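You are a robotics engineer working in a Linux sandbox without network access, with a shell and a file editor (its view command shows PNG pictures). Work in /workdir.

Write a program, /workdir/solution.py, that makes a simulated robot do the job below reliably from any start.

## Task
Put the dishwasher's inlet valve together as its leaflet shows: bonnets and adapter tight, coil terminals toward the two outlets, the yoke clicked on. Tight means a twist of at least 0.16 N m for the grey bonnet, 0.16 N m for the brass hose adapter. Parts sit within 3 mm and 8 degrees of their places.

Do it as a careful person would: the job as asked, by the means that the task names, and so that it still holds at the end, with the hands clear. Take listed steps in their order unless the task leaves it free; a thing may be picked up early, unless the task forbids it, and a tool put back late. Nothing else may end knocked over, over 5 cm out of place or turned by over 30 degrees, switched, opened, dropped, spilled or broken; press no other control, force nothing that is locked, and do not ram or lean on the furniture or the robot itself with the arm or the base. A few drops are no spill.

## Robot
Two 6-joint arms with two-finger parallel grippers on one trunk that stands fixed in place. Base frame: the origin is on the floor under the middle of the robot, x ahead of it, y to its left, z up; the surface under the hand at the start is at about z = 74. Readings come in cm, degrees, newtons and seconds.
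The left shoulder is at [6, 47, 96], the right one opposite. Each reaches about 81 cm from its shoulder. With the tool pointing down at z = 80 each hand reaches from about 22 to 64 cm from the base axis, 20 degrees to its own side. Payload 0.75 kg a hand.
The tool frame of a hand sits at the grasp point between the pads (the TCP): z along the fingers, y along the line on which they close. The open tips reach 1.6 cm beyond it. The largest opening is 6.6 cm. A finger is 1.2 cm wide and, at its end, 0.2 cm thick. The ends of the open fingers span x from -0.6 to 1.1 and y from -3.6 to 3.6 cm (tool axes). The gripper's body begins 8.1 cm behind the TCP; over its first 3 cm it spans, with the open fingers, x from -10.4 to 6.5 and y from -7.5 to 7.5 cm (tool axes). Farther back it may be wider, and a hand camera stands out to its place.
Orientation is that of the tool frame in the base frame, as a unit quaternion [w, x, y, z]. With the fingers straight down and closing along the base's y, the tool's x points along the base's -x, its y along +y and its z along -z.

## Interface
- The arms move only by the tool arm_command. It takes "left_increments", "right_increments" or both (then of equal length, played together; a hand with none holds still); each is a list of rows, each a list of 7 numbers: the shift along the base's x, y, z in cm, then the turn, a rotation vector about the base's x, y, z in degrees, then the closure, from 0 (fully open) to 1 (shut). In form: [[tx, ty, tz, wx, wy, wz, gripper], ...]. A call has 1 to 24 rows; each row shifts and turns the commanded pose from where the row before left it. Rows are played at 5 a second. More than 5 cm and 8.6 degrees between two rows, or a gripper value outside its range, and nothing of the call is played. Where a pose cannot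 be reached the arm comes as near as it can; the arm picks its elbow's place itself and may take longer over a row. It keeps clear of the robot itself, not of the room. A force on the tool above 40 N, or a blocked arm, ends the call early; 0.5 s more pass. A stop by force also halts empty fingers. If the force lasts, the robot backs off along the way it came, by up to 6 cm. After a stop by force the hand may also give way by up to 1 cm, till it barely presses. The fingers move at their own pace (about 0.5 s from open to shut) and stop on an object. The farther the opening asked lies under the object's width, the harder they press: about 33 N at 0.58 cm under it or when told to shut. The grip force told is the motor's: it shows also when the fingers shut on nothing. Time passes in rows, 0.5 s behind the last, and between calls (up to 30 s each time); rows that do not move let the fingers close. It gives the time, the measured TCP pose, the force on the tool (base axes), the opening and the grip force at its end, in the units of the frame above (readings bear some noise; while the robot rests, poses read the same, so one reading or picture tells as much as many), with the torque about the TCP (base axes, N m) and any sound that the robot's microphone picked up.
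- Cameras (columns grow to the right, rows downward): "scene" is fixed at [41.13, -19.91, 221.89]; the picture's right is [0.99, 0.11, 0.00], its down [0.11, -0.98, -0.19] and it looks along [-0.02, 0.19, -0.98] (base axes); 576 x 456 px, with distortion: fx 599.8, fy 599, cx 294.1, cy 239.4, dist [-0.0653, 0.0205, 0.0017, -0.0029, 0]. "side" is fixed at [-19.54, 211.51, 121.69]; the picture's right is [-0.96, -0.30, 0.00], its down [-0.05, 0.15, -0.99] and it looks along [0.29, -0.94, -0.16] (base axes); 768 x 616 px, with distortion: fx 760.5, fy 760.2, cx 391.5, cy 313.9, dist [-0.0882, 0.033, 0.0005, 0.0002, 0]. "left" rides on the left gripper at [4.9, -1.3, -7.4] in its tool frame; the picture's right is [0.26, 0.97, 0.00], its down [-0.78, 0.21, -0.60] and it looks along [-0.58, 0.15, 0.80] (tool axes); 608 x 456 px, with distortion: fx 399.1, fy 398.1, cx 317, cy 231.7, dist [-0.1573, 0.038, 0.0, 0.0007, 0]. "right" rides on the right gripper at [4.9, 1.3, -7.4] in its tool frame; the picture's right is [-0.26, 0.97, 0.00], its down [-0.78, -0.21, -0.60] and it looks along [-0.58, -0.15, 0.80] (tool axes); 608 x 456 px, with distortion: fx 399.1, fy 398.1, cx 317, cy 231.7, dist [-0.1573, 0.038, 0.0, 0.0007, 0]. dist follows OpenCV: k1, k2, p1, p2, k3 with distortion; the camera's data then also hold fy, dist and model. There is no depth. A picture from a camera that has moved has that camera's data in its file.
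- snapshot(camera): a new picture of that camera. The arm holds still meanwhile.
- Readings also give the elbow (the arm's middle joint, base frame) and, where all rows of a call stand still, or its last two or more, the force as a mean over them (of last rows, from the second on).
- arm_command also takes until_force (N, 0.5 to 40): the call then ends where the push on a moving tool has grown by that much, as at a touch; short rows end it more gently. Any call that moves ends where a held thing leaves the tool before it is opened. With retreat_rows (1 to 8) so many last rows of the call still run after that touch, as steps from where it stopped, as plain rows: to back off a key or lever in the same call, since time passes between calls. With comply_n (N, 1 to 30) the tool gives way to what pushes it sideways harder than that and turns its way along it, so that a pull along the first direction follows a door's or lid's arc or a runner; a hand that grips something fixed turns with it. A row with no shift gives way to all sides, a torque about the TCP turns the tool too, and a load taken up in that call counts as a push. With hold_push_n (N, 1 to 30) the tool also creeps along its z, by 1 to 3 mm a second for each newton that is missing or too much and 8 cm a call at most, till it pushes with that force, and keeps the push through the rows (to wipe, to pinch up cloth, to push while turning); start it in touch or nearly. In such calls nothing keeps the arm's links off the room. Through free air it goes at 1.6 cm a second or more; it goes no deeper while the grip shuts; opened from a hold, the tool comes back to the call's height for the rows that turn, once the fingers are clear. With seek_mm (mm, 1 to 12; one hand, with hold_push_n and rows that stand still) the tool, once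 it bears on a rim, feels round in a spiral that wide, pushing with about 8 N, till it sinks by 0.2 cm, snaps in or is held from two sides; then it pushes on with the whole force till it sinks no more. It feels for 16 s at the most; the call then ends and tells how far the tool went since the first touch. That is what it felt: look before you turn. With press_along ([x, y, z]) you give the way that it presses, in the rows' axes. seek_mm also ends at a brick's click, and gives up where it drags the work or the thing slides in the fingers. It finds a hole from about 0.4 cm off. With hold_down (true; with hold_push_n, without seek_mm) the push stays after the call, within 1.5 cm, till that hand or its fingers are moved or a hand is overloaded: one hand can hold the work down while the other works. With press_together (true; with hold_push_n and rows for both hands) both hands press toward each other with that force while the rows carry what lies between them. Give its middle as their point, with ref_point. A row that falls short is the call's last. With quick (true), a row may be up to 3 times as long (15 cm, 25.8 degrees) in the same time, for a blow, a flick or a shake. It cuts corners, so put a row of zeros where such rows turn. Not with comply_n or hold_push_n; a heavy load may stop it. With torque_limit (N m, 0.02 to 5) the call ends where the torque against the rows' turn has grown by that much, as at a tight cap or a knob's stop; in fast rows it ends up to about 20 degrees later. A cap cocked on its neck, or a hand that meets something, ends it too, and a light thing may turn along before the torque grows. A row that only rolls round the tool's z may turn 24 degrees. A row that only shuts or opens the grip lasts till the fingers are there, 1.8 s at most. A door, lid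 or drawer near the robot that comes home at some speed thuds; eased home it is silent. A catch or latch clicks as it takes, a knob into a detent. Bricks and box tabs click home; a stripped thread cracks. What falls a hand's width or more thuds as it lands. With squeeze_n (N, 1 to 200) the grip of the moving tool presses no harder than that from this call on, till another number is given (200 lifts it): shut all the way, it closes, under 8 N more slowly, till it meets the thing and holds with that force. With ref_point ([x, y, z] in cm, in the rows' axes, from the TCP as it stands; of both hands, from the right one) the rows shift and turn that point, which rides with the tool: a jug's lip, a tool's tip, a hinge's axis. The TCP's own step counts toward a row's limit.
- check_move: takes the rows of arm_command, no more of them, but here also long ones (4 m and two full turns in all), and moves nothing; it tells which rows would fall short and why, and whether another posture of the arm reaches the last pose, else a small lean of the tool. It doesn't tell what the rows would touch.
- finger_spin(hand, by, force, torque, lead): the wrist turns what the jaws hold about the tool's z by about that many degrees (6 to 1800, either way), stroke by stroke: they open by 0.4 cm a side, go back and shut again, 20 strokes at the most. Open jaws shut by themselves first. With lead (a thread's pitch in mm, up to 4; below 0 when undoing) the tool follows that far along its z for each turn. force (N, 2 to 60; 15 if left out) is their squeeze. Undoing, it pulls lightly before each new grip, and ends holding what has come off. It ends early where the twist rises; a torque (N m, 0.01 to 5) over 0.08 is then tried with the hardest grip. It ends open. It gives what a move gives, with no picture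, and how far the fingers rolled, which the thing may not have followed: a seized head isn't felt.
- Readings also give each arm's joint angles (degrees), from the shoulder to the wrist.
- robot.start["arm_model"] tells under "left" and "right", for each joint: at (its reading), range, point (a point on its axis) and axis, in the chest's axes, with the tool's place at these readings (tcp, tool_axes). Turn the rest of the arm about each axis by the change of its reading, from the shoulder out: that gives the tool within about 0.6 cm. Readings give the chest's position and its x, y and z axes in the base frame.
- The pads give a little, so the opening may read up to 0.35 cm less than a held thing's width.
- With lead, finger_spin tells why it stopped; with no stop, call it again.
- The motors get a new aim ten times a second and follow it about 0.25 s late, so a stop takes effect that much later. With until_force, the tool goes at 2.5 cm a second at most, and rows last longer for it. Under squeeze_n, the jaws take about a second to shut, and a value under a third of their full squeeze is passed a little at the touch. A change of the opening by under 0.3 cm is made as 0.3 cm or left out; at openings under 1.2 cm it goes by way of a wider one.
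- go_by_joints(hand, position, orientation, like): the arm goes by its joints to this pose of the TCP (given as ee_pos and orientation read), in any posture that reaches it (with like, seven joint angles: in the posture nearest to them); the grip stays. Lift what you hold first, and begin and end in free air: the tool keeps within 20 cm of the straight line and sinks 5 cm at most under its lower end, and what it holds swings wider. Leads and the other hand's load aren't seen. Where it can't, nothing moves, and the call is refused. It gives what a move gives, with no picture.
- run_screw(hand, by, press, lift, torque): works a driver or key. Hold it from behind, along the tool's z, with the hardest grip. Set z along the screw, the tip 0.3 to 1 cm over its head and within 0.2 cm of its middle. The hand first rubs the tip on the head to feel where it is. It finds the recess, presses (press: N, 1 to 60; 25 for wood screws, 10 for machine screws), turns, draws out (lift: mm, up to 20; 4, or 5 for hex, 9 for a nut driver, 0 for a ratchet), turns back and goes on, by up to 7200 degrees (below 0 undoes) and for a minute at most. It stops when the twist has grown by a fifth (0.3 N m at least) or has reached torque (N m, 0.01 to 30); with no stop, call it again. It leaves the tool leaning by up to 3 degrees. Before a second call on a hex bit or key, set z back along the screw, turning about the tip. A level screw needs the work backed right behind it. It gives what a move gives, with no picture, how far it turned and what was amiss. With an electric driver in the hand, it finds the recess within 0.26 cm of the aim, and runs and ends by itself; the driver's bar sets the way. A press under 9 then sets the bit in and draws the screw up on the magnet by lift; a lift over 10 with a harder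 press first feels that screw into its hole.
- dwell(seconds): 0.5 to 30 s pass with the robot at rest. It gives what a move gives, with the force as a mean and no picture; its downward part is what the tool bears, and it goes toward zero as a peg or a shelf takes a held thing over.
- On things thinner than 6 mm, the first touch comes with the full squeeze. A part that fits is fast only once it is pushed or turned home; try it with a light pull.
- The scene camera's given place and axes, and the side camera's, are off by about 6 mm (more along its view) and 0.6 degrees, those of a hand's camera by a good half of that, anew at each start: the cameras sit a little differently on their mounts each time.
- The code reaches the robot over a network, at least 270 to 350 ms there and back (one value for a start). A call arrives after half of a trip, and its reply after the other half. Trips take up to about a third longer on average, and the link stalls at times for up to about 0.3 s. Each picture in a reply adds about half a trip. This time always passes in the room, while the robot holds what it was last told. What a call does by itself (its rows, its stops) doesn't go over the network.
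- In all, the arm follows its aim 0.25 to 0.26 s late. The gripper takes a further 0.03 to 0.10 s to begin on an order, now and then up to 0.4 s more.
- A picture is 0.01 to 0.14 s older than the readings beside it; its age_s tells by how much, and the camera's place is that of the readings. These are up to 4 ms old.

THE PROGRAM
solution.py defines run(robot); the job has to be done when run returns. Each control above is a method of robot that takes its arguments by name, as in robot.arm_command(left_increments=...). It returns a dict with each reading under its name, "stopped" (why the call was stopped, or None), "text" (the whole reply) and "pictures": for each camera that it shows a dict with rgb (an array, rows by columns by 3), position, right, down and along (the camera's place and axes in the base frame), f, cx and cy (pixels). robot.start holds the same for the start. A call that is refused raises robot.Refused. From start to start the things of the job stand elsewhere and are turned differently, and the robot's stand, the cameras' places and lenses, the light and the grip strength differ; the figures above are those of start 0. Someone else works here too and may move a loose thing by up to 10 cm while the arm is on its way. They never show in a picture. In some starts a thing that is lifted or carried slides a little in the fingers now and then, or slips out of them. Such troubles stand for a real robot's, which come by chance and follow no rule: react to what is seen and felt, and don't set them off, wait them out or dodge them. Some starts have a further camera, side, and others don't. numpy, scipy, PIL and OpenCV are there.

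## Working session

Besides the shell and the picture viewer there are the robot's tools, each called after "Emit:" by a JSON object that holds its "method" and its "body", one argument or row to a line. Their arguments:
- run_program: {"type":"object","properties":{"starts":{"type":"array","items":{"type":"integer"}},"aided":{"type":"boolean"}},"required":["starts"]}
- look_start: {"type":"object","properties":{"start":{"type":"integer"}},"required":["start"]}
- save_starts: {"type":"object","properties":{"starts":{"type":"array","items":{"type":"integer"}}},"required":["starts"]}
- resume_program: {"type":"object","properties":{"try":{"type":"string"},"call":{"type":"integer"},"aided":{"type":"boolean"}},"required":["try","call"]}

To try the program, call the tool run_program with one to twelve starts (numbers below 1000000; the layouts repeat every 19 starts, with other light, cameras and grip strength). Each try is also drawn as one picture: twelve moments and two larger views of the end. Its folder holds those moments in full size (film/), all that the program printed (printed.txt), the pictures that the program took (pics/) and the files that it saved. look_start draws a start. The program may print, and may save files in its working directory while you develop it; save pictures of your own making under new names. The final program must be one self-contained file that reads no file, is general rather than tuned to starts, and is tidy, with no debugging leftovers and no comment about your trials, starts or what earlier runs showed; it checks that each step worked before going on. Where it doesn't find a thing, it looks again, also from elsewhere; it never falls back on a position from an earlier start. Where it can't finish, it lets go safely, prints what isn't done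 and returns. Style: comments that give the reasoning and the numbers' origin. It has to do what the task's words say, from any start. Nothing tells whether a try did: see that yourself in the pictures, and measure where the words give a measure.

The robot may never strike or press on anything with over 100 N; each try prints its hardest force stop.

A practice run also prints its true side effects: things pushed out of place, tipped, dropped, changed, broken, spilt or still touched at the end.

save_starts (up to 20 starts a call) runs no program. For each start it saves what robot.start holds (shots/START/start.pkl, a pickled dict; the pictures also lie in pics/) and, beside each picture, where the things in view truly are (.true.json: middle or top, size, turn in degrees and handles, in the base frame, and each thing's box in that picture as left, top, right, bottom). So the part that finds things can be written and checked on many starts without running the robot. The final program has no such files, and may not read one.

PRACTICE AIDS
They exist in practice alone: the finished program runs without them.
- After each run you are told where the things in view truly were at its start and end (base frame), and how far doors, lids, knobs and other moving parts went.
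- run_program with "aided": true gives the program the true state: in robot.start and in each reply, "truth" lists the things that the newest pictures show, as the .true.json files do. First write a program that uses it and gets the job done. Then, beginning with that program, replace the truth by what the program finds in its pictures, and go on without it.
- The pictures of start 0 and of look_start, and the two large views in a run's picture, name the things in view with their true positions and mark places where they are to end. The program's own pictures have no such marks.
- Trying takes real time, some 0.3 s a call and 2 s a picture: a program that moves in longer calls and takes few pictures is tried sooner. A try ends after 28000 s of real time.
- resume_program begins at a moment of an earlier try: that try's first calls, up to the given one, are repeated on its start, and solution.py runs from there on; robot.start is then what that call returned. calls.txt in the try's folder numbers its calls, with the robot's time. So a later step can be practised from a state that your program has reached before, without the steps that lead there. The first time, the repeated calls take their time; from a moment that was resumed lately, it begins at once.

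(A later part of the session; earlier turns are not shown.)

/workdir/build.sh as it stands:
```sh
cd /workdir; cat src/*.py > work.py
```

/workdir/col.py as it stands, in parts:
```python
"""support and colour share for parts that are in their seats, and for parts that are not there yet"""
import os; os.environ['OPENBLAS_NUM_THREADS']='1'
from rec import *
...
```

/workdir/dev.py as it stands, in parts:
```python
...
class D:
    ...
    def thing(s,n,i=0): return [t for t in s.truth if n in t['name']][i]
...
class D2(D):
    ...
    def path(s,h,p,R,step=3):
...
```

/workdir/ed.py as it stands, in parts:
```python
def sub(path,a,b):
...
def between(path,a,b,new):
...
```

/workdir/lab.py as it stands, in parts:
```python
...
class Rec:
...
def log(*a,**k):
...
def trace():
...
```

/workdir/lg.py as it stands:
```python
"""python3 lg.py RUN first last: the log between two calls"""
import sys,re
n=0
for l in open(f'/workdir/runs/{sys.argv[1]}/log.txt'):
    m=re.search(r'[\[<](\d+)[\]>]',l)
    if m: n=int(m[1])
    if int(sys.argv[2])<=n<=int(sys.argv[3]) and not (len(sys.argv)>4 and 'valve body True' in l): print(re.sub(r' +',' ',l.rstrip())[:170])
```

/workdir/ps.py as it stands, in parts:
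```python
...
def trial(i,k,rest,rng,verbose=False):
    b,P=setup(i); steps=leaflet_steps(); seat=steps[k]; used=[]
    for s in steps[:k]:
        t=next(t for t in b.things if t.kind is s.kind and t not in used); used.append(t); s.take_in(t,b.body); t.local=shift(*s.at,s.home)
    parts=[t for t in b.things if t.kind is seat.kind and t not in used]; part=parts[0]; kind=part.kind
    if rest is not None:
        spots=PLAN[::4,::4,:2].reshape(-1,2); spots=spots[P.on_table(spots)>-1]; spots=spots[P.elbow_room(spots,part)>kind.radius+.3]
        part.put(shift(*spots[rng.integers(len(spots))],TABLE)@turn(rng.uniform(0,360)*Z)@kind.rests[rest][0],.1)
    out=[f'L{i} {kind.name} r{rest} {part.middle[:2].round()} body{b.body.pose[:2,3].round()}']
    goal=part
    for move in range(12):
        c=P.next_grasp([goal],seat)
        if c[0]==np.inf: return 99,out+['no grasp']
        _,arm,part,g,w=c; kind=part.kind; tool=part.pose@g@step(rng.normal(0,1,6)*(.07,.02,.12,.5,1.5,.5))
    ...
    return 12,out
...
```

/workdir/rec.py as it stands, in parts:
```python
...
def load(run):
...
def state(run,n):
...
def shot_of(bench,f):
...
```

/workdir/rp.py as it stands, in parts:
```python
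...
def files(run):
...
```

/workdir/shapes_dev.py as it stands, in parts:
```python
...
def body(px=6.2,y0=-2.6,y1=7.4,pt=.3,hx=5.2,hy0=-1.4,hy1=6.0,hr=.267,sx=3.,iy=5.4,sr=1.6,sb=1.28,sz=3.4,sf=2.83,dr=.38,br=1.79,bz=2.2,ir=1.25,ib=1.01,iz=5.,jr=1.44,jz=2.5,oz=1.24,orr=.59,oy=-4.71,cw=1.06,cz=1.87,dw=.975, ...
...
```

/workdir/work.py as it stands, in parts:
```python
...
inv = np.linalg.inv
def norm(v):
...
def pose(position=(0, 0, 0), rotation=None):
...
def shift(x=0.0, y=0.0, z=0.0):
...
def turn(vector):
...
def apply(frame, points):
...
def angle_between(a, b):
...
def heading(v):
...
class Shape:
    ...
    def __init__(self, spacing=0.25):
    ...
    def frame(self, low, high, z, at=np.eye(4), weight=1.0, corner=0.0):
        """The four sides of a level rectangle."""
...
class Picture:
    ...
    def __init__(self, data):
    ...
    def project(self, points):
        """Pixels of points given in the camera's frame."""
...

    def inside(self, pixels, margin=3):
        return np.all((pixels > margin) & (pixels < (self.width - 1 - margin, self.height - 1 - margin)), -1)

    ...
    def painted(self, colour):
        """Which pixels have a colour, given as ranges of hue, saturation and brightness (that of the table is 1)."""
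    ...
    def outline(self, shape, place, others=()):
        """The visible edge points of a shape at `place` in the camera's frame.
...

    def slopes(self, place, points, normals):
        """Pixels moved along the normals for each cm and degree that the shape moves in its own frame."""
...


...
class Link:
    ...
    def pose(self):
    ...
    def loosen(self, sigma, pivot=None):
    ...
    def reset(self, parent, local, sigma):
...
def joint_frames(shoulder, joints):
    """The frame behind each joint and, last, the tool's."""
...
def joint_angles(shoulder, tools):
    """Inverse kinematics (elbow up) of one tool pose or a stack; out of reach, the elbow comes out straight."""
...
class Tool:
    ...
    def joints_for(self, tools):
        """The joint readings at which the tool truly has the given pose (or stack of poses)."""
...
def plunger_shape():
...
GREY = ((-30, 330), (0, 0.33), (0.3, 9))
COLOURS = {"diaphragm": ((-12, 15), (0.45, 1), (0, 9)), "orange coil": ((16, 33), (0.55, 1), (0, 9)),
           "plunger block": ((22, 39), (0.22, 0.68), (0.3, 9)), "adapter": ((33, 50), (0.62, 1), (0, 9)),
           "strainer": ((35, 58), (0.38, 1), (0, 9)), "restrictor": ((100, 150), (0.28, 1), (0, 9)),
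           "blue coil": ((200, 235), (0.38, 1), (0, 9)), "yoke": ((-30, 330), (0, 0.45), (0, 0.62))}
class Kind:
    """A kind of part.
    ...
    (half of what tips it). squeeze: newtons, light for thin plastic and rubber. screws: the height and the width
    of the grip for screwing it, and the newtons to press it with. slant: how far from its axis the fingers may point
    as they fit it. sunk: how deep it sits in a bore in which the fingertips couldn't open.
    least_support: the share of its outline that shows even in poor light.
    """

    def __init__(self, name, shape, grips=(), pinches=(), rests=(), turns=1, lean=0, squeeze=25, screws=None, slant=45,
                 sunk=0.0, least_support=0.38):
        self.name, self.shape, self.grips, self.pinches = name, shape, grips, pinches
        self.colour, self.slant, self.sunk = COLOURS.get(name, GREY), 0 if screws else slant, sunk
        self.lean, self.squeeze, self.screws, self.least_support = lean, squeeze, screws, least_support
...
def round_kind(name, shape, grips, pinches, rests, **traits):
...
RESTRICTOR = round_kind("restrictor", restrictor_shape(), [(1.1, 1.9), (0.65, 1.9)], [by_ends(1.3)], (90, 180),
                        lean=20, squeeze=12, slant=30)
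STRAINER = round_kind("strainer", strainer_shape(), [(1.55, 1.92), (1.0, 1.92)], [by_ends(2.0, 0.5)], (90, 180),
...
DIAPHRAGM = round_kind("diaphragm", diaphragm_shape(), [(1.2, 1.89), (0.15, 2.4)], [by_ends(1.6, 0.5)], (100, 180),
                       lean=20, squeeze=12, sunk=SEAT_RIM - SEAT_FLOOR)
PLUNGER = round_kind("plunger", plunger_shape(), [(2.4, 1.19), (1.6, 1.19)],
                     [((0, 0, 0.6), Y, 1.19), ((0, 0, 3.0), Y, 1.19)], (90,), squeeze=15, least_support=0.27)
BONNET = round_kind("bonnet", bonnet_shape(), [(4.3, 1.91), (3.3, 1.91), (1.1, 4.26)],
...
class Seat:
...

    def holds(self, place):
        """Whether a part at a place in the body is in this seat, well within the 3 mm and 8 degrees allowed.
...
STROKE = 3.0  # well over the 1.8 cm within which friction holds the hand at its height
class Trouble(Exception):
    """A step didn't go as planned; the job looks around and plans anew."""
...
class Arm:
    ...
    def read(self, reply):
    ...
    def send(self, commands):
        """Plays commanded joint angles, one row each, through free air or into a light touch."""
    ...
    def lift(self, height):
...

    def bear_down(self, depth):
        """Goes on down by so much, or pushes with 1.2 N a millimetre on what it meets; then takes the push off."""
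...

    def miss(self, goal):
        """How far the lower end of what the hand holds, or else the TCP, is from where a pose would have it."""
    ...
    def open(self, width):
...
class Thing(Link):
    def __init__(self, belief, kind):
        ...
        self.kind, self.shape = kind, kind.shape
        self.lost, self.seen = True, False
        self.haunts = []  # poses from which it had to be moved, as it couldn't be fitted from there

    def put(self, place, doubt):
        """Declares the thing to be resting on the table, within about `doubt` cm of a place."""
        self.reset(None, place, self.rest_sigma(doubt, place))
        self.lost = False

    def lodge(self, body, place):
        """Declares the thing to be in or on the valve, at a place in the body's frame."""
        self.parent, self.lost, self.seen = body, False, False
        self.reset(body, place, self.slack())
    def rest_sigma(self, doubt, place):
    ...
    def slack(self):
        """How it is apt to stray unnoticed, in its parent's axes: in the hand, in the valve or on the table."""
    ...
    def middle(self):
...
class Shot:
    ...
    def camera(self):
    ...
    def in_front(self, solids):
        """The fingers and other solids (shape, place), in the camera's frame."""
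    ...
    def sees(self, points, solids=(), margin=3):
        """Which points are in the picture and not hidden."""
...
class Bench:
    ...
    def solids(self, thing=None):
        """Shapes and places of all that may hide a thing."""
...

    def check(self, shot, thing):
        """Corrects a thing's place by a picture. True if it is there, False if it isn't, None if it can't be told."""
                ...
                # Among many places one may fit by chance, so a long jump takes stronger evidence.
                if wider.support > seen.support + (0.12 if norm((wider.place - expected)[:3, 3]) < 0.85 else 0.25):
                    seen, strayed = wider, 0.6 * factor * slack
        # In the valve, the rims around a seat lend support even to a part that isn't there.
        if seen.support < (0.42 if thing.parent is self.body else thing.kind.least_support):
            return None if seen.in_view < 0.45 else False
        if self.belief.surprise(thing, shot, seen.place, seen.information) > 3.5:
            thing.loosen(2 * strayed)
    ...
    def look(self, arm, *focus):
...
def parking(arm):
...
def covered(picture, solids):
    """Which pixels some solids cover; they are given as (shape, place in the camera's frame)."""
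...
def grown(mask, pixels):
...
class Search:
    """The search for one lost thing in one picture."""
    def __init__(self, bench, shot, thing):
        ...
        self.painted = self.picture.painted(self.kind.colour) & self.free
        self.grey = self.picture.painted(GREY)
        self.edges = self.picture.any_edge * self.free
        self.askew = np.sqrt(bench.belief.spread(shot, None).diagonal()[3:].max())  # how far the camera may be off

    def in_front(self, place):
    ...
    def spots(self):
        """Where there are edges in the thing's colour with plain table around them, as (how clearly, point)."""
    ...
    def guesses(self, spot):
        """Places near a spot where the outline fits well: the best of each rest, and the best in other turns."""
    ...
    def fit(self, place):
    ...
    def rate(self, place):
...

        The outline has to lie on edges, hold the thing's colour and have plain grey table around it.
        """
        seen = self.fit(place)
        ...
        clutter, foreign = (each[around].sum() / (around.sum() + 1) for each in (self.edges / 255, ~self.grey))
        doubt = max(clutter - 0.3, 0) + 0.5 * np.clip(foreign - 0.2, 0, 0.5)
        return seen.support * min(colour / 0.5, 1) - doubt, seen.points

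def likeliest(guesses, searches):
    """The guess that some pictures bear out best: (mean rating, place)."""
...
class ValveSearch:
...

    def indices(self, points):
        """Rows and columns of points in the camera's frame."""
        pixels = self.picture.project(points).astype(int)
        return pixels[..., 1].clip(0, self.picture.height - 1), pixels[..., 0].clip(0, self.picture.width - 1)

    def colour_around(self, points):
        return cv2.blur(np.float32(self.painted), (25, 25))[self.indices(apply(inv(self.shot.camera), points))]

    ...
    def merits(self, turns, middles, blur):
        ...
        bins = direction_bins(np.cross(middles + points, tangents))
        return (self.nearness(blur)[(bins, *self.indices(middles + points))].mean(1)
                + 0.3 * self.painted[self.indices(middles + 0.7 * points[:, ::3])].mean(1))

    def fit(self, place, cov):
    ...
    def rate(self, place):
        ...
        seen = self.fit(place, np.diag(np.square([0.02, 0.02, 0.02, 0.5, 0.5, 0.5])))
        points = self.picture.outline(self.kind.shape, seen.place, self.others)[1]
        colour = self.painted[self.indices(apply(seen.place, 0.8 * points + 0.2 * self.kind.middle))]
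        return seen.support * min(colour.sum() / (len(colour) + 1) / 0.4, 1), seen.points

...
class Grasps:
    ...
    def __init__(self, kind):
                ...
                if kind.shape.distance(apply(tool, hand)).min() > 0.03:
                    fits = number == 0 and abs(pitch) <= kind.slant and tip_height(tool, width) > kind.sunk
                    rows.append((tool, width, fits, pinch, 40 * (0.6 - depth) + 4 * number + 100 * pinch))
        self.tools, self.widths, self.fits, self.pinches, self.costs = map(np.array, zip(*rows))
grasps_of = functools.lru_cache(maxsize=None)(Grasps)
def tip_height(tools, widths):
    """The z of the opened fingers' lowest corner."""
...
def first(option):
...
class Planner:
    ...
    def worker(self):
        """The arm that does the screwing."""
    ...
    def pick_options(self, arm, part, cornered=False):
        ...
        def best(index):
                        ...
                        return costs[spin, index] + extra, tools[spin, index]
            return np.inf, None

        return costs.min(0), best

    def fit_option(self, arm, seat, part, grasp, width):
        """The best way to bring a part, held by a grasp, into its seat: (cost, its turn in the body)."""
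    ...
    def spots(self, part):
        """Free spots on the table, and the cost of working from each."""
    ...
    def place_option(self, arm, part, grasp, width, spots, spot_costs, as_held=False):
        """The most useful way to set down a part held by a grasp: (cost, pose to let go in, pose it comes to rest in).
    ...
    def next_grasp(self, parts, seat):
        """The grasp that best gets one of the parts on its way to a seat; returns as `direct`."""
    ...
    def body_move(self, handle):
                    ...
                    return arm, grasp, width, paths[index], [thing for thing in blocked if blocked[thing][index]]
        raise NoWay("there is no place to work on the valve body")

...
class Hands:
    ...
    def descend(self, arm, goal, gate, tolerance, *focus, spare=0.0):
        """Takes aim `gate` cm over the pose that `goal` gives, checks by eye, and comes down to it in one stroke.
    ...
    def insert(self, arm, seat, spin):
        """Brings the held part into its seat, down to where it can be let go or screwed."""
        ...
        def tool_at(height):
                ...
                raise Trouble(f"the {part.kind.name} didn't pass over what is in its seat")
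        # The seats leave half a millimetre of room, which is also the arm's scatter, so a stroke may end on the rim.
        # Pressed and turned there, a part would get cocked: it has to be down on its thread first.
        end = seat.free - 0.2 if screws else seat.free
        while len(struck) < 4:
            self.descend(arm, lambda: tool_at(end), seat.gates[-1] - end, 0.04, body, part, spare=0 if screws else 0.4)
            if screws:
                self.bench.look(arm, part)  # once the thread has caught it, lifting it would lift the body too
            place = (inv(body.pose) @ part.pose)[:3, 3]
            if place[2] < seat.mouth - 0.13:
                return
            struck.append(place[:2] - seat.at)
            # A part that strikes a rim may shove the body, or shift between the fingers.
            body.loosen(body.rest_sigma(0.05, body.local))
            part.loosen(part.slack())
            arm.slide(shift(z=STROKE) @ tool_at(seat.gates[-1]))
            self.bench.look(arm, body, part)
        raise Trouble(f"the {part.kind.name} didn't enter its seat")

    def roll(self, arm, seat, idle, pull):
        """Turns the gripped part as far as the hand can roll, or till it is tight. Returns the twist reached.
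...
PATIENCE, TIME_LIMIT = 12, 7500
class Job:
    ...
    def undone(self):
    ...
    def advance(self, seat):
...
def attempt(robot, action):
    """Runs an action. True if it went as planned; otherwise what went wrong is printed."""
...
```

```bash
cd /workdir; python3 lg.py 050_start45 790 816 | tail -32; python3 lg.py 050_start60 866 879 | tail -14
```

```text
 [790] aimed [-0.6 0.3 -0.2]
 [791] valve body True s0.79v0.56 d [ 0. -0. 0.] err[-9.6 -0.3 -0.1] tilt 0/0
 [791] orange coil True s0.70v1.07 d [-0. 0.1 0.3] err[-9.3 0.5 1.1] tilt 1/3
 [796] aimed [ 0.1 1.4 -0.2]
 [797] valve body True s0.79v0.55 d [-0. 0. -0.] err[-9.6 -0.3 -0.1] tilt 0/0
 [797] orange coil True s0.69v1.07 d [-0. 0. 0.] err[-9.3 0.3 0.9] tilt 1/2
 [802] aimed [-1.2 -0.7 -1.3]
 [803] valve body True s0.78v0.56 d [ 0. -0. -0.] err[-9.6 -0.3 -0.1] tilt 0/0
 [803] orange coil True s0.71v1.07 d [0. 0. 0.] err[-8.6 0.3 1.5] tilt 0/2
 [808] aimed [ 0.2 0.9 -0.6]
 [809] valve body True s0.76v0.57 d [-0. -0. 0.] err[-9.6 -0.3 -0.1] tilt 0/0
 [809] orange coil True s0.69v1.07 d [-0. 0. 0.] err[-9.7 0.7 1.4] tilt 0/2
 [811] down 4.4 [14.4 -6.4 25.5] F [ 1.9 0.6 18.9] true [ 2.96 -0.05 9.7 ] t26 y-2 body[46.8, 18.0] -96.0
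 [811] inserted [3.46 1.5 7.3 ] true [ 2.96 -0.05 9.7 ] t26 y-2 body[46.8, 18.0] -96.0
 [814] valve body True s0.63v0.72 d [ 3.9 -4. 0. ] err[-9.7 0.7 -0.1] tilt 0/0
 [814] orange coil False s0.19v1.08 s0.38v0.77 d [0. 0. 0.] err[-16.7 2.2 -35. ] tilt 0/27
!! [814] Setback: the orange coil isn't where it should be.
 [814] to relocate orange coil [43.42 15.32 80.1 ]
 [866] blue coil True s0.72v1.03 d [-0.3 0.4 0. ] err[ 4.2 -2.7 -0.3] tilt 1/0
 [866] to insert
 [868] valve body True s0.92v0.48 d [ 0.1 0.1 -0. ] err[ 3.9 -3.6 -0. ] tilt 0/0
 [868] blue coil True s0.69v1.03 d [-0.2 0. 0. ] err[ 4.1 -3.3 1.1] tilt 1/1
 [873] aimed [-0.8 1.1 0.1]
 [874] valve body True s0.91v0.47 d [ 0. 0. -0.] err[ 3.9 -3.6 -0. ] tilt 0/0
 [874] blue coil True s0.67v1.03 d [-0.3 0.2 -2.2] err[ 3.6 -3.7 1.7] tilt 2/1
 [876] aimed [-0.4 -0. 0. ]
 [877] valve body True s0.89v0.47 d [ 0. 0. -0.] err[ 3.9 -3.6 -0. ] tilt 0/0
 [877] blue coil True s0.68v1.05 d [ 0.1 0.1 -0. ] err[ 3.4 -3.7 1.8] tilt 1/3
 [879] down 4.4 [12.1 -3.8 19.1] F [ 2.9 0. 14.1] true [-2.81 -1.84 8.1 ] t52 y2 body[38.6, 8.7] 71.0
 [879] inserted [-3.02 -1.26 6.66] true [-2.81 -1.84 8.1 ] t52 y2 body[38.6, 8.7] 71.0
```

```bash
cd /workdir; cp -r src /tmp/src_bak7; cat > /tmp/e.py <<'EOF'
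import sys; sys.path.insert(0,'/workdir')
from ed import sub,between
V,E,A,G,H,P,J=(f'/workdir/src/{n}.py' for n in 'b_vision e_parts f_arm g_bench h_find i_plan j_job'.split())
# colour share, shared by the check and the valve search
sub(V,'''    def inside(self, pixels, margin=3):''','''    def indices(self, points):
        """Rows and columns of points given in the camera's frame."""
        pixels = self.project(points).astype(int)
        return pixels[..., 1].clip(0, self.height - 1), pixels[..., 0].clip(0, self.width - 1)

    def inside(self, pixels, margin=3):''')
sub(V,'''    def slopes(self, place, points, normals):''','''    def share(self, mask, kind, place, others):
        """The share of a part's surface, just within its visible edges, that lies on a mask."""
        points = self.outline(kind.shape, place, others)[1]
        return mask[self.indices(apply(place, 0.8 * points + 0.2 * kind.middle))].sum() / (len(points) + 1)

    def slopes(self, place, points, normals):''')
between(H,'    def indices(self, points):','    def colour_around','')
s=open(H).read()
s=s.replace('''        return cv2.blur(np.float32(self.painted), (25, 25))[self.indices(apply(inv(self.shot.camera), points))]''',
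'''        return cv2.blur(np.float32(self.painted), (25, 25))[self.picture.indices(apply(inv(self.shot.camera), points))]''')
s=s.replace('*self.indices(middles + points)','*self.picture.indices(middles + points)').replace('self.painted[self.indices(middles + 0.7','self.painted[self.picture.indices(middles + 0.7')
s=s.replace('''        points = self.picture.outline(self.kind.shape, seen.place, self.others)[1]
        colour = self.painted[self.indices(apply(seen.place, 0.8 * points + 0.2 * self.kind.middle))]
        return seen.support * min(colour.sum() / (len(colour) + 1) / 0.4, 1), seen.points''',
'''        colour = self.picture.share(self.painted, self.kind, seen.place, self.others)
        return seen.support * min(colour / 0.4, 1), seen.points''')
open(H,'w').write(s)
EOF
cat ed.py; python3 /tmp/e.py; grep -n "indices\|def colour_around" src/*.py
```

```text
def sub(path,a,b):
    s=open(path).read(); assert s.count(a)==1,(path,a,s.count(a)); open(path,'w').write(s.replace(a,b))
def between(path,a,b,new):
    s=open(path).read(); assert s.count(a)==1,(path,a,s.count(a)); i=s.index(a); k=s.index(b,i+1) if b else len(s); open(path,'w').write(s[:i]+new+s[k:])
src/b_vision.py:206:    def indices(self, points):
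src/b_vision.py:283:        `others` lists (shape, place) of what may stand in front. Returns the points' indices, the points
src/b_vision.py:302:        return mask[self.indices(apply(place, 0.8 * points + 0.2 * kind.middle))].sum() / (len(points) + 1)
src/h_find.py:165:    def colour_around(self, points):
src/h_find.py:166:        return cv2.blur(np.float32(self.painted), (25, 25))[self.picture.indices(apply(inv(self.shot.camera), points))]
src/h_find.py:181:        return (self.nearness(blur)[(bins, *self.picture.indices(middles + points))].mean(1)
src/h_find.py:182:                + 0.3 * self.painted[self.picture.indices(middles + 0.7 * points[:, ::3])].mean(1))
```

```bash
cd /workdir; cat > /tmp/e.py <<'EOF'
import sys; sys.path.insert(0,'/workdir')
from ed import sub,between
V,E,A,G,H,P,J=(f'/workdir/src/{n}.py' for n in 'b_vision e_parts f_arm g_bench h_find i_plan j_job'.split())
sub(H,'''        return cv2.blur(np.float32(self.painted), (25, 25))[self.picture.indices(apply(inv(self.shot.camera), points))]''',
'''        pixels = self.picture.indices(apply(inv(self.shot.camera), points))
        return cv2.blur(np.float32(self.painted), (25, 25))[pixels]''')
# B, C: colour in the check
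sub(G,'''    def check(self, shot, thing):''','''    def colour_fits(self, shot, part, place):
        """Whether a part in the valve shows its colour; a grey one has to hide the red of the diaphragm instead."""
        grey = part.kind.colour is GREY
        painted = shot.picture.painted(DIAPHRAGM.colour if grey else part.kind.colour)
        share = shot.picture.share(painted, part.kind, place, shot.in_front(self.solids(part)))
        return share < 0.25 if grey else share > 0.3  # steel mirrors a little red, and glare bleaches up to half

    def check(self, shot, thing):''')
sub(G,'''                if wider.support > seen.support + (0.12 if norm((wider.place - expected)[:3, 3]) < 0.85 else 0.25):
''','''                short = factor == 5 and norm((wider.place - expected)[:3, 3]) < 0.85
                if wider.support > seen.support + (0.12 if short else 0.25):
''')
sub(G,'''        # In the valve, the rims around a seat lend support even to a part that isn't there.
        if seen.support < (0.42 if thing.parent is self.body else thing.kind.least_support):
''','''        # In the valve, the rims around a seat lend support even to a part that isn't there.
        if not (seen.support > 0.42 and self.colour_fits(shot, thing, seen.place) if thing.parent is self.body
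                else seen.support > thing.kind.least_support):
''')
# D: no end-on plunger
sub(E,'''of the grip for screwing it, and the newtons to press it with. slant: how far from its axis the fingers may point
    as they fit it. sunk: how deep it sits in a bore in which the fingertips couldn't open.
''','''of the grip for screwing it, and the newtons to press it with. slants: how far from its axis the fingers may point
    as they fit it, with the camera lowered and raised. sunk: how deep it sits in a bore too narrow to open them in.
''')
sub(E,'''    def __init__(self, name, shape, grips=(), pinches=(), rests=(), turns=1, lean=0, squeeze=25, screws=None, slant=45,
                 sunk=0.0, least_support=0.38):''','''    def __init__(self, name, shape, grips=(), pinches=(), rests=(), turns=1, lean=0, squeeze=25, screws=None,
                 slants=(45, 45), sunk=0.0, least_support=0.38):''')
sub(E,'''        self.colour, self.slant, self.sunk = COLOURS.get(name, GREY), 0 if screws else slant, sunk''',
'''        self.colour, self.slants, self.sunk = COLOURS.get(name, GREY), (0, 0) if screws else slants, sunk''')
sub(E,'squeeze=12, slant=30)','squeeze=12, slants=(30, 30))')
sub(E,'''PLUNGER = round_kind("plunger", plunger_shape(), [(2.4, 1.19), (1.6, 1.19)],
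                     [((0, 0, 0.6), Y, 1.19), ((0, 0, 3.0), Y, 1.19)], (90,), squeeze=15, least_support=0.27)''',
'''# A raised camera would see the plunger end-on, and couldn't tell whether it has slid or turned in the fingers.
PLUNGER = round_kind("plunger", plunger_shape(), [(2.4, 1.19), (1.6, 1.19)],
                     [((0, 0, 0.6), Y, 1.19), ((0, 0, 3.0), Y, 1.19)], (90,),
                     squeeze=15, slants=(30, 0), least_support=0.27)''')
sub(P,'''                    fits = number == 0 and abs(pitch) <= kind.slant and tip_height(tool, width) > kind.sunk
''','''                    fits = number == 0 and abs(pitch) <= kind.slants[pitch > 0] and tip_height(tool, width) > kind.sunk
''')
# A: acceptance
sub(E,'''    def holds(self, place):''','''    def entered(self, place):
        """Whether a held part is past the mouth. One that turns on a rim lets the hand sink too, but aside or too deep."""
        return (self.home - 0.3 < place[2, 3] < self.mouth - 0.13 and norm(place[:2, 3] - self.at) < 0.4
                and angle_between(place[:3, 2], Z) < 12)

    def holds(self, place):''')
between(A,'    def bear_down(self, depth):','    def miss(self','''    def sink(self, depths):
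        """Goes on straight down from the commanded pose, one row to each depth."""
        end = joint_frames(self.shoulder, self.command)[-1]
        self.send(list(joint_angles(self.shoulder, np.array([shift(z=-depth) @ end for depth in depths]))))

    def bear_down(self, depth):
        """Goes on down by so much, or pushes with 1.2 N a millimetre on what it meets; then takes the push off."""
        self.sink(depth * np.array([0.4, 0.8, 1, 1, 1, 0.5, 0]))

''')
between(J,"        # The seats leave half a millimetre of room","        raise Trouble(f\"the {part.kind.name} didn't enter its seat\")",'''        # The seats leave half a millimetre of room, which is also the arm's scatter, so a stroke may end on the rim.
        # It goes only so far past the mouth that it would press there with about 10 N.
        # Pressed and turned there, a part would get cocked: it has to be down on its thread first.
        end = seat.free - 0.2 if screws else max(seat.free, seat.mouth - 0.9)
        while len(struck) < 4:
            self.descend(arm, lambda: tool_at(end), seat.gates[-1] - end, 0.04, body, part, spare=0 if screws else 0.4)
            self.bench.look(arm, part)
            place = inv(body.pose) @ part.pose
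            if seat.entered(place):
                if end > seat.free + 0.1:
                    arm.sink(np.minimum(np.arange(0.4, end - seat.free + 1.2, 0.4), end - seat.free))
                return
            struck.append(place[:2, 3] - seat.at)
            # A part that strikes a rim may shove the body, or shift between the fingers.
            body.loosen(body.rest_sigma(0.05, body.local))
            part.loosen(part.slack())
            arm.lift(STROKE + seat.gates[-1] - place[2, 3])
            self.bench.look(arm, body, part)
''')
# E: a part that has been seen may have fallen beside the mat
sub(G,'''        self.lost, self.seen = True, False
        self.haunts''','''        self.lost, self.seen = True, False
        self.known = False  # whether it has ever been found
        self.haunts''')
sub(G,'''        self.reset(None, place, self.rest_sigma(doubt, place))
        self.lost = False
''','''        self.reset(None, place, self.rest_sigma(doubt, place))
        self.lost, self.known = False, True
''')
sub(G,'''self.parent, self.lost, self.seen = body, False, False''','''self.parent, self.lost, self.seen, self.known = body, False, False, True''')
sub(H,'''        self.grey = self.picture.painted(GREY)
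''','''        self.grey = self.picture.painted(GREY)
        self.last_seen = thing.middle if thing.known else np.full(3, np.inf)
''')
sub(H,'''        The outline has to lie on edges, hold the thing's colour and have plain grey table around it.
''','''        The outline has to lie on edges, hold the thing's colour and have plain grey mat around it; only close to
        where it was last seen may it have fallen off the mat.
''')
sub(H,'''        doubt = max(clutter - 0.3, 0) + 0.5 * np.clip(foreign - 0.2, 0, 0.5)
''','''        far = norm((place[:3, 3] - self.last_seen)[:2]) > 15
        doubt = max(clutter - 0.3, 0) + 0.5 * np.clip(foreign - 0.2, 0, 0.5) * far
''')
EOF
python3 /tmp/e.py; sh build.sh; awk 'length>120{print FILENAME": "FNR}' src/*.py; python3 -c "import work; g=work.grasps_of(work.PLUNGER); print(g.fits.sum())"; grep -n "Search(self.bench\|Search(bench" src/*.py
```

```text
src/e_parts.py: 244
9
src/h_find.py:274:        searches = [Search(self.bench, shot, thing) for shot in [*shots, *witnesses]]
src/h_find.py:293:            panel.append(Search(self.bench, self.shoot(middle, 15 + thing.kind.radius), thing))
src/h_find.py:334:        searches = [ValveSearch(bench, shot, part) for shot in shots]
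```

```bash
cd /workdir; python3 - <<'EOF'
from ed import sub
sub('src/e_parts.py','''        """Whether a held part is past the mouth. One that turns on a rim lets the hand sink too, but aside or too deep."""''',
'''        """Whether a held part is past the mouth; one that tips on a rim lets the hand sink aside or too deep."""''')
EOF
sh build.sh; cat > t.py <<'EOF'
from rec import *
import work
run='050_start63'; n,job=state(run,481); b=job.bench; F=rp.files(run)
for t in b.things: t.known=True
part=next(t for t in b.things if t.lost); print(n,part.kind.name,part.middle)
for c in [c for c in F if 473<=c<=520]:
    shot=shot_of(b,F[c]); s=Search(b,shot,part); out=[]
    for cl,spot in sorted(s.spots(),key=lambda r:-r[0])[:10]:
        if norm(spot[:2]-(41.8,-22.1))<3:
            r,pl=likeliest(s.guesses(spot),[s]); out.append((round(float(cl),2),spot[:2],round(float(r),2),pl is not None and apply(pl,part.kind.middle)))
    print(c,bool(shot.sees(np.array([[41.8,-22.1,74.9]]))[0]),out)
EOF
python3 t.py
```

```text
481 plunger [ 41.43 -14.83  78.77]
473 True [(0.14, array([ 41.75, -22.  ]), 0.25, array([ 41.68, -22.21,  74.59]))]
476 False [(0.09, array([ 40.5, -19.5]), 0.23, array([ 40.74, -19.78,  74.59]))]
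478 False []
481 False []
484 False [(0.11, array([ 40.5, -19.5]), 0.13, array([ 40.18, -19.29,  74.59]))]
487 True []
489 True [(0.13, array([ 41.75, -22.  ]), -0.02, array([ 41.88, -21.69,  74.59]))]
493 True []
496 True []
498 True [(0.19, array([ 41.25, -21.75]), 0.31, array([ 42.27, -23.17,  74.59]))]
500 False []
502 True [(0.16, array([ 41.5 , -22.25]), 0.19, array([ 42.  , -22.04,  74.59]))]
504 True [(0.19, array([ 41.5, -22. ]), 0.42, array([ 42.14, -21.98,  74.59]))]
506 False []
508 False []
510 True []
512 False []
515 False []
518 False []
520 False []
```

```bash
cd /workdir; cat > pp.py <<'EOF'
"""how the plungers get to their seats now, from the states of traced runs"""
import os; os.environ['OPENBLAS_NUM_THREADS']='1'
from rec import *
rng=np.random.default_rng(0)
for run in sys.argv[1:]:
    seen=set()
    for x in load(run):
        if x[0]!='state': continue
        job=pickle.loads(x[2]); b=job.bench; P=job.planner; seat=job.undone[0]
        if seat.kind is not PLUNGER or seat.part or b.carrier or seat.at in seen: continue
        seen.add(seat.at); out=[]
        for t in b.things: t.known=True
        parts=[t for t in b.things if t.kind is PLUNGER and not t.lost and not any(s.part is t for s in job.steps)]
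        for move in range(6):
            c=P.next_grasp(parts,seat)
            if c[0]==np.inf: out.append('no grasp'); break
            _,arm,part,g,w=c; kind=part.kind; tool=part.pose@g
            eye=(g@arm.camera.local)[:3,3]
            part.local=part.local@turn((heading(g[:3,1] if abs(g[2,1])<.5 else g[:3,0])-90)*Z)
            out.append(f'{part.middle[:2].round()} {arm.name[0]}{angle_between(tool[:3,2],-Z):.0f} v{angle_between(eye-kind.middle,Z):.0f} c{c[0]:.0f}')
            arm.tool.joints=arm.tool.joints_for(shift(z=3)@tool); part.reset(arm.tool,inv(tool)@part.pose,np.ones(6)); arm.held=part
            if P.fit_option(arm,seat,part,inv(part.local),w)[1] is not None: out.append('FIT'); break
            cost,stance,rs=P.place_option(arm,part,inv(part.local),w,*P.spots(part))
            if stance is None: out.append('no place'); break
            part.put(rs,.1); arm.held=None; arm.tool.joints=arm.tool.joints_for(parking(arm)); P.setbacks+=.3
        print(run,int(run[9:])%19,P.worker.name[0],*out,flush=True)
EOF
(python3 pp.py $(ls runs | grep -E '^(050)') > /tmp/a.txt 2>&1 &
python3 pp.py $(ls runs | grep -E '^(043)') > /tmp/b.txt 2>&1; wait); cat /tmp/a.txt /tmp/b.txt
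```

```text
050_start44 6 r [44. 13.] l30 v59 c122 FIT
050_start44 6 r [44. 13.] l30 v59 c126 FIT
050_start45 7 l [30.  9.] l0 v29 c10 FIT
050_start45 7 l [32. 20.] l0 v29 c12 FIT
050_start46 8 l [28. 15.] l0 v29 c11 FIT
050_start46 8 l [33. 27.] l0 v29 c14 FIT
050_start48 10 l [28. 27.] l0 v28 c12 FIT
050_start48 10 l [56.  6.] l15 v42 c68 FIT
050_start56 18 l [46. 24.] l0 v28 c10 FIT
050_start56 18 l [30. 32.] l0 v28 c14 FIT
050_start57 0 l [28. 31.] l0 v27 c13 FIT
050_start57 0 l [29. -6.] l0 v27 c21 FIT
050_start58 1 l [47. 28.] l0 v31 c10 FIT
050_start58 1 l [41. 15.] l0 v31 c12 FIT
050_start59 2 l [51. 38.] l0 v29 c12 FIT
050_start59 2 l [62. 29.] l0 v29 c27 FIT
050_start60 3 l [60.  5.] l30 v57 c133 FIT
050_start60 3 l [64.  6.] l45 v17 c195 FIT
050_start61 4 l [33. 22.] l0 v29 c11 FIT
050_start61 4 l [34. 27.] l0 v29 c12 FIT
050_start62 5 l [40. 18.] l0 v28 c11 FIT
050_start62 5 l [30. -2.] l0 v28 c16 FIT
050_start63 6 r [44. 13.] l0 v28 c51 [31. -2.] r0 v27 c12 FIT
Traceback (most recent call last):
  File "/workdir/pp.py", line 15, in <module>
    c=P.next_grasp(parts,seat)
  File "/workdir/work.py", line 2107, in next_grasp
    if (choice := self.unblock(parts[0]))[0] < np.inf:
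                               ~~~~~^^^
IndexError: list index out of range
Traceback (most recent call last):
  File "/workdir/pp.py", line 15, in <module>
    c=P.next_grasp(parts,seat)
  File "/workdir/work.py", line 2101, in next_grasp
    if (choice := self.direct([part for part in parts if part.kind is seat.kind], seat))[0] < np.inf:
                  ~~~~~~~~~~~^^^^^^^^^^^^^^^^^^^^^^^^^^^^^^^^^^^^^^^^^^^^^^^^^^^^^^^^^^
  File "/workdir/work.py", line 2065, in direct
    cost = self.fit_option(arm, seat, part, grasps.tools[index], grasps.widths[index])[0]
           ~~~~~~~~~~~~~~~^^^^^^^^^^^^^^^^^^^^^^^^^^^^^^^^^^^^^^^^^^^^^^^^^^^^^^^^^^^^
  File "/workdir/work.py", line 1987, in fit_option
    if self.hand_fits(shift(z=0.3) @ tools[spin], width + GAP, part, margin):
       ~~~~~~~~~~~~~~^^^^^^^^^^^^^^^^^^^^^^^^^^^^^^^^^^^^^^^^^^^^^^^^^^^^^^^
  File "/workdir/work.py", line 1950, in hand_fits
    return self.bench.gap(hand_path(tool, width), [part, *self.overlooked]) > margin
                                                          ^^^^^^^^^^^^^^^
AttributeError: 'Planner' object has no attribute 'overlooked'
```

```bash
cd /workdir; cat > /tmp/e.py <<'EOF'
import sys; sys.path.insert(0,'/workdir')
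from ed import sub,between
V,E,A,G,H,P,J=(f'/workdir/src/{n}.py' for n in 'b_vision e_parts f_arm g_bench h_find i_plan j_job'.split())
sub(E,'''of the grip for screwing it, and the newtons to press it with. slants: how far from its axis the fingers may point
    as they fit it, with the camera lowered and raised. sunk: how deep it sits in a bore too narrow to open them in.
''','''of the grip for screwing it, and the newtons to press it with. slant: how far from its axis the fingers may point
    as they fit it. sunk: how deep it sits in a bore in which the fingertips couldn't open.
''')
sub(E,'''    def __init__(self, name, shape, grips=(), pinches=(), rests=(), turns=1, lean=0, squeeze=25, screws=None,
                 slants=(45, 45), sunk=0.0, least_support=0.38):''','''    def __init__(self, name, shape, grips=(), pinches=(), rests=(), turns=1, lean=0, squeeze=25, screws=None, slant=45,
                 sunk=0.0, least_support=0.38):''')
sub(E,'''        self.colour, self.slants, self.sunk = COLOURS.get(name, GREY), (0, 0) if screws else slants, sunk''',
'''        self.colour, self.slant, self.sunk = COLOURS.get(name, GREY), 0 if screws else slant, sunk''')
sub(E,'squeeze=12, slants=(30, 30))','squeeze=12, slant=30)')
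sub(E,'''# A raised camera would see the plunger end-on, and couldn't tell whether it has slid or turned in the fingers.
PLUNGER = round_kind("plunger", plunger_shape(), [(2.4, 1.19), (1.6, 1.19)],
                     [((0, 0, 0.6), Y, 1.19), ((0, 0, 3.0), Y, 1.19)], (90,),
                     squeeze=15, slants=(30, 0), least_support=0.27)''','''PLUNGER = round_kind("plunger", plunger_shape(), [(2.4, 1.19), (1.6, 1.19)],
                     [((0, 0, 0.6), Y, 1.19), ((0, 0, 3.0), Y, 1.19)], (90,), squeeze=15, least_support=0.27)''')
sub(P,'kind.slants[pitch > 0]','kind.slant')
sub(P,'''            return np.inf, None
        tools = self.body.pose @ shift(*seat.at, seat.free)''','''            return np.inf, None
        # Seen end-on, the polished plunger could slide or tip in the fingers unnoticed; seen level, so could its seat.
        if seat.kind is PLUNGER and not 22 < angle_between((grasp @ arm.camera.local)[:3, 3] - PLUNGER.middle, Z) < 50:
            return np.inf, None
        tools = self.body.pose @ shift(*seat.at, seat.free)''')
EOF
python3 /tmp/e.py; sh build.sh; awk 'length>120{print FILENAME": "FNR}' src/*.py
sed -i 's/        for t in b.things: t.known=True/        P.overlooked=[]\n        for t in b.things: t.known=True/; s/        for move in range(6):/        for move in range(6 if parts else 0):/' pp.py
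(python3 pp.py 050_start44 050_start48 050_start60 050_start63 $(ls runs | grep -E '^(039)') > /tmp/a.txt 2>&1 &
python3 pp.py $(ls runs | grep -E '^(043)') > /tmp/b.txt 2>&1; wait); cat /tmp/a.txt /tmp/b.txt | grep -v ' [lr] \[[^]]*\] [lr]0 v[0-9]* c[0-9]* FIT$'
```

```text
050_start44 6 r [44. 13.] l0 v30 c66 [31. -0.] r0 v29 c13 FIT
050_start44 6 r [44. 13.] l0 v30 c65 [31. -0.] r0 v29 c15 FIT
050_start48 10 l [56.  6.] l15 v42 c68 FIT
050_start60 3 l [60.  5.] l30 v6 c150 [51. 18.] l0 v28 c14 FIT
050_start60 3 l [64.  6.] l45 v17 c195 [51. 20.] l0 v28 c12 FIT
050_start63 6 r [44. 13.] l0 v28 c51 [31. -2.] r0 v27 c12 FIT
050_start63 6 r
039_start10 10 l [56.  7.] l15 v41 c65 FIT
039_start12 12 l [51. -6.] r15 v42 c75 [35.  2.] l0 v28 c14 FIT
039_start12 12 l [51. -6.] r15 v42 c75 [35.  2.] l0 v28 c14 FIT
039_start13 13 l [57. -4.] r30 v8 c125 [29. -0.] l0 v29 c12 FIT
039_start22 3 l [60.  6.] l30 v6 c141 [51. 18.] l0 v28 c15 FIT
039_start22 3 l [64.  7.] l45 v16 c190 [51. 20.] l0 v28 c13 FIT
039_start25 6 r [44. 13.] l15 v43 c51 FIT
039_start25 6 r [55. 38.] l0 v30 c96 [31.  0.] r0 v28 c13 FIT
043_start25 6 r [44. 13.] l15 v44 c51 FIT
043_start25 6 r [55. 38.] l0 v30 c163 [33.  2.] r0 v28 c16 FIT
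043_start29 10 l [56.  7.] l15 v40 c65 FIT
043_start30 11 l [67. 35.] l15 v41 c51 FIT
043_start31 12 l [51. -7.] r15 v42 c76 [35.  2.] l0 v28 c14 FIT
043_start31 12 l [51. -7.] r15 v42 c76 [35.  2.] l0 v28 c13 FIT
```

```bash
cd /workdir; cat > t.py <<'EOF'
from rec import *
import work
run='050_start63'; n,job=state(run,481); b=job.bench; F=rp.files(run)
for t in b.things: t.known=True
part=next(t for t in b.things if t.lost); ims=[]
true=pose((41.8,-22.1,74.9))@turn((93+116)*Z)@turn(90*Y)@pose(-PLUNGER.middle)
for c in (473,489,498,502,504):
    shot=shot_of(b,F[c]); s=Search(b,shot,part); out=[]
    for pl in s.guesses(np.array([41.8,-22.1,75.5])):
        seen=s.fit(pl); mask=covered(s.picture,[(PLUNGER.shape,seen.place)]); around=s.free&grown(mask,12)&~grown(mask,4)
        out.append((round(pl[2,2]),*np.round([seen.support,np.sum(s.painted&(mask>0))/(mask.sum()+1),(s.edges/255)[around].mean(),(~s.grey)[around].mean()],2).tolist()))
    print(c,out)
    u=shot.pixels(np.array([41.8,-22.1,74.9])).astype(int); im=cv2.copyMakeBorder(shot.picture.rgb[:,:,::-1],70,70,70,70,0)
    ims.append(cv2.resize(im[u[1]:u[1]+140,u[0]:u[0]+140],None,fx=2,fy=2))
cv2.imwrite('v/a.png',np.hstack(ims))
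EOF
rm -f v/a.png; python3 t.py
```

```text
473 [(0, 0.41, 0.81, 0.45, 0.97), (0, 0.42, 0.69, 0.49, 0.94), (1, 0.36, 0.56, 0.57, 0.79)]
489 [(0, 0.34, 0.43, 0.51, 0.71), (0, 0.35, 0.39, 0.53, 0.76)]
498 [(0, 0.46, 0.46, 0.53, 0.92), (0, 0.35, 0.38, 0.51, 0.73), (0, 0.53, 0.09, 0.49, 0.77)]
502 [(0, 0.52, 0.6, 0.61, 0.85), (0, 0.48, 0.82, 0.51, 0.98)]
504 [(0, 0.48, 0.73, 0.34, 0.96), (0, 0.47, 0.75, 0.36, 0.84), (0, 0.43, 0.19, 0.38, 0.55)]
```

View /workdir/v/a.png

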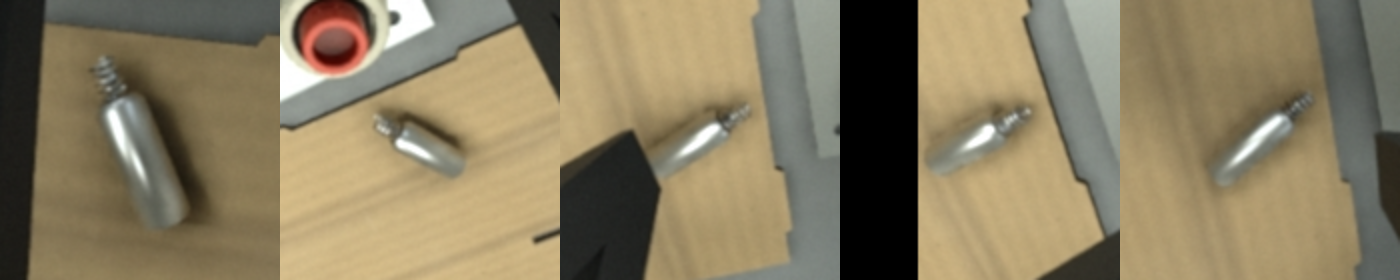

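```bash
cd /workdir; python3 - <<'EOF'
from ed import sub
H='src/h_find.py'
sub(H,'''        far = norm((place[:3, 3] - self.last_seen)[:2]) > 15
        doubt = max(clutter - 0.3, 0) + 0.5 * np.clip(foreign - 0.2, 0, 0.5) * far
''','''        doubt = max(clutter - 0.3, 0) + 0.5 * np.clip(foreign - 0.2, 0, 0.5)
        if foreign > 0.7 and norm((place[:3, 3] - self.last_seen)[:2]) < 15:
            doubt = -0.1  # it may have fallen off the mat, onto grained wood that weakens its edges
''')
sub(H,'''        The outline has to lie on edges, hold the thing's colour and have plain grey mat around it; only close to
        where it was last seen may it have fallen off the mat.
''','''        The outline has to lie on edges, hold the thing's colour and have plain grey mat around it.
''')
EOF
sh build.sh; cat >> lab.py <<'EOF'
def cont(robot,run,n):
    """goes on from a recorded state"""
    import rec
    cv2.setNumThreads(1); trace(); k,job=rec.state(run,n); assert k==n; R=Rec(robot); R.n=n; b=job.bench; G['bench']=b
    for a in b.arms.values(): a.robot=R
    for t in b.things: t.known=True
    try:
        while job.undone and job.planner.setbacks<PATIENCE and R.n<n+G.get('limit',150):
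            if not attempt(R,lambda:job.advance(job.undone[0])): job.planner.setbacks+=1; attempt(R,job.recover)
    except Exception: log(traceback.format_exc()); builtins.print(traceback.format_exc()[-900:])
EOF
cat > solution.py <<'EOF'
import os; os.environ['OPENBLAS_NUM_THREADS']='1'
import sys; sys.path.insert(0,'/workdir')
import lab
def run(robot):
    lab.G['limit']=90; lab.cont(robot,'050_start63',481)
EOF
sed -n '478,483p' runs/050_start63/calls.txt | cut -c1-100
```

```text
478 1452.7 s snapshot
479 1457.2 s arm_command
480 1460.1 s arm_command
481 1460.4 s snapshot
482 1464.9 s arm_command
483 1466.7 s arm_command
```

Emit:
{"method": "resume_program", "body": {
  "try": "050_start63",
  "call": 481,
  "aided": true
}}

```text
start 63: the program ran to its end; ended at 1737 s after 96 calls; force stops 0; side effects: plunger1 is still touched; picture: runs/051_start63/film.png
truly, at the start (base frame, cm): inlet valve body middle [54.7, 2.6, 76.5], turned 2.0 degrees; red diaphragm middle [59.0, 17.7, 74.8], turned 56.0 degrees; steel plunger middle [55.0, 37.6, 76.0], turned 25.0 degrees; blue coil middle [30.5, -12.8, 75.5], turned 110.0 degrees; red diaphragm middle [57.6, 32.4, 74.8], turned 16.0 degrees; steel plunger middle [43.8, 12.8, 76.0], turned -105.0 degrees; orange coil middle [40.3, 1.1, 75.5], turned 15.0 degrees; green flow restrictor middle [39.2, 21.3, 74.6], turned 78.0 degrees; yellow strainer middle [34.8, 20.8, 75.0], turned 87.0 degrees; grey bonnet middle [32.3, 6.0, 75.7], turned 5.0 degrees; grey bonnet middle [43.9, 33.3, 75.7], turned -97.0 degrees; black yoke middle [58.5, -12.6, 75.0], turned 140.0 degrees; brass hose adapter middle [52.6, 15.8, 75.9], turned 3.0 degrees; plunger block middle [35.9, 28.7, 74.8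], turned -109.0 degrees; brown starter box inner wall middle [41.1, -21.8, 74.1], turned to 0.0 degrees (shut 90.0, open 0.0); brown starter box right front ear middle [29.7, -26.7, 74.1], turned to -0.0 degrees (shut 90.0, open 0.0)
truly, at the end (base frame, cm): inlet valve body middle [39.9, -12.0, 76.5], turned 93.0 degrees; red diaphragm middle [41.2, -9.0, 77.6], turned 14.0 degrees; steel plunger middle [41.5, -14.9, 79.6], turned -1.0 degrees; blue coil middle [30.5, -12.8, 75.5], turned 110.0 degrees; red diaphragm middle [41.5, -14.9, 77.6], turned -80.0 degrees; steel plunger middle [41.7, -22.1, 76.9], turned -150.0 degrees; orange coil middle [40.3, 1.1, 75.5], turned 15.0 degrees; green flow restrictor middle [35.9, -12.2, 77.2], turned -108.0 degrees; yellow strainer middle [36.0, -12.2, 78.9], turned -95.0 degrees; grey bonnet middle [32.3, 6.0, 75.7], turned 5.0 degrees; grey bonnet middle [43.9, 33.3, 75.7], turned -97.0 degrees; black yoke middle [58.5, -12.6, 75.0], turned 140.0 degrees; brass hose adapter middle [35.9, -12.2, 79.9], turned 113.0 degrees; brown starter box inner wall middle [41.1, -21.8, 74.1], turned to 0.0 degrees (shut 90.0, open 0.0); brown starter box wall top middle [41.1, -24.4, 74.1], turned to -0.0 degrees (shut 90.0, open 0.0); brown starter box front wall middle [41.1, -26.9, 74.2], turned to -0.0 degrees (shut 90.0, open 0.0)
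truly, parts that move: brown starter box inner wall turns from 90 (shut) to 0 (open) degrees: 0 at the start, 0 to 0 on the way, 0 at the end; brown starter box right front ear turns from 90 (shut) to 0 (open) degrees: -0 at the start, -0 to -0 on the way, 0 at the end; brown starter box wall top turns from 90 (shut) to 0 (open) degrees: -0 at the start, -0 to -0 on the way, -0 at the end; brown starter box right back ear turns from 90 (shut) to 0 (open) degrees: 0 at the start, 0 to 0 on the way, 0 at the end; brown starter box right lid wing turns from 90 (shut) to 0 (open) degrees: 0 at the start, 0 to 0 on the way, 0 at the end; brown starter box back wall turns from 90 (shut) to 0 (open) degrees: -0 at the start, -0 to -0 on the way, -0 at the end; brown starter box front wall turns from 90 (shut) to 0 (open) degrees: -0 at the start, -0 to -0 on the way, -0 at the end; brown starter box right side turns from 90 (shut) to 0 (open) degrees: 0 at the start, 0 to 0 on the way, 0 at the end
[493] Setback: the plunger isn't where it should be.
```

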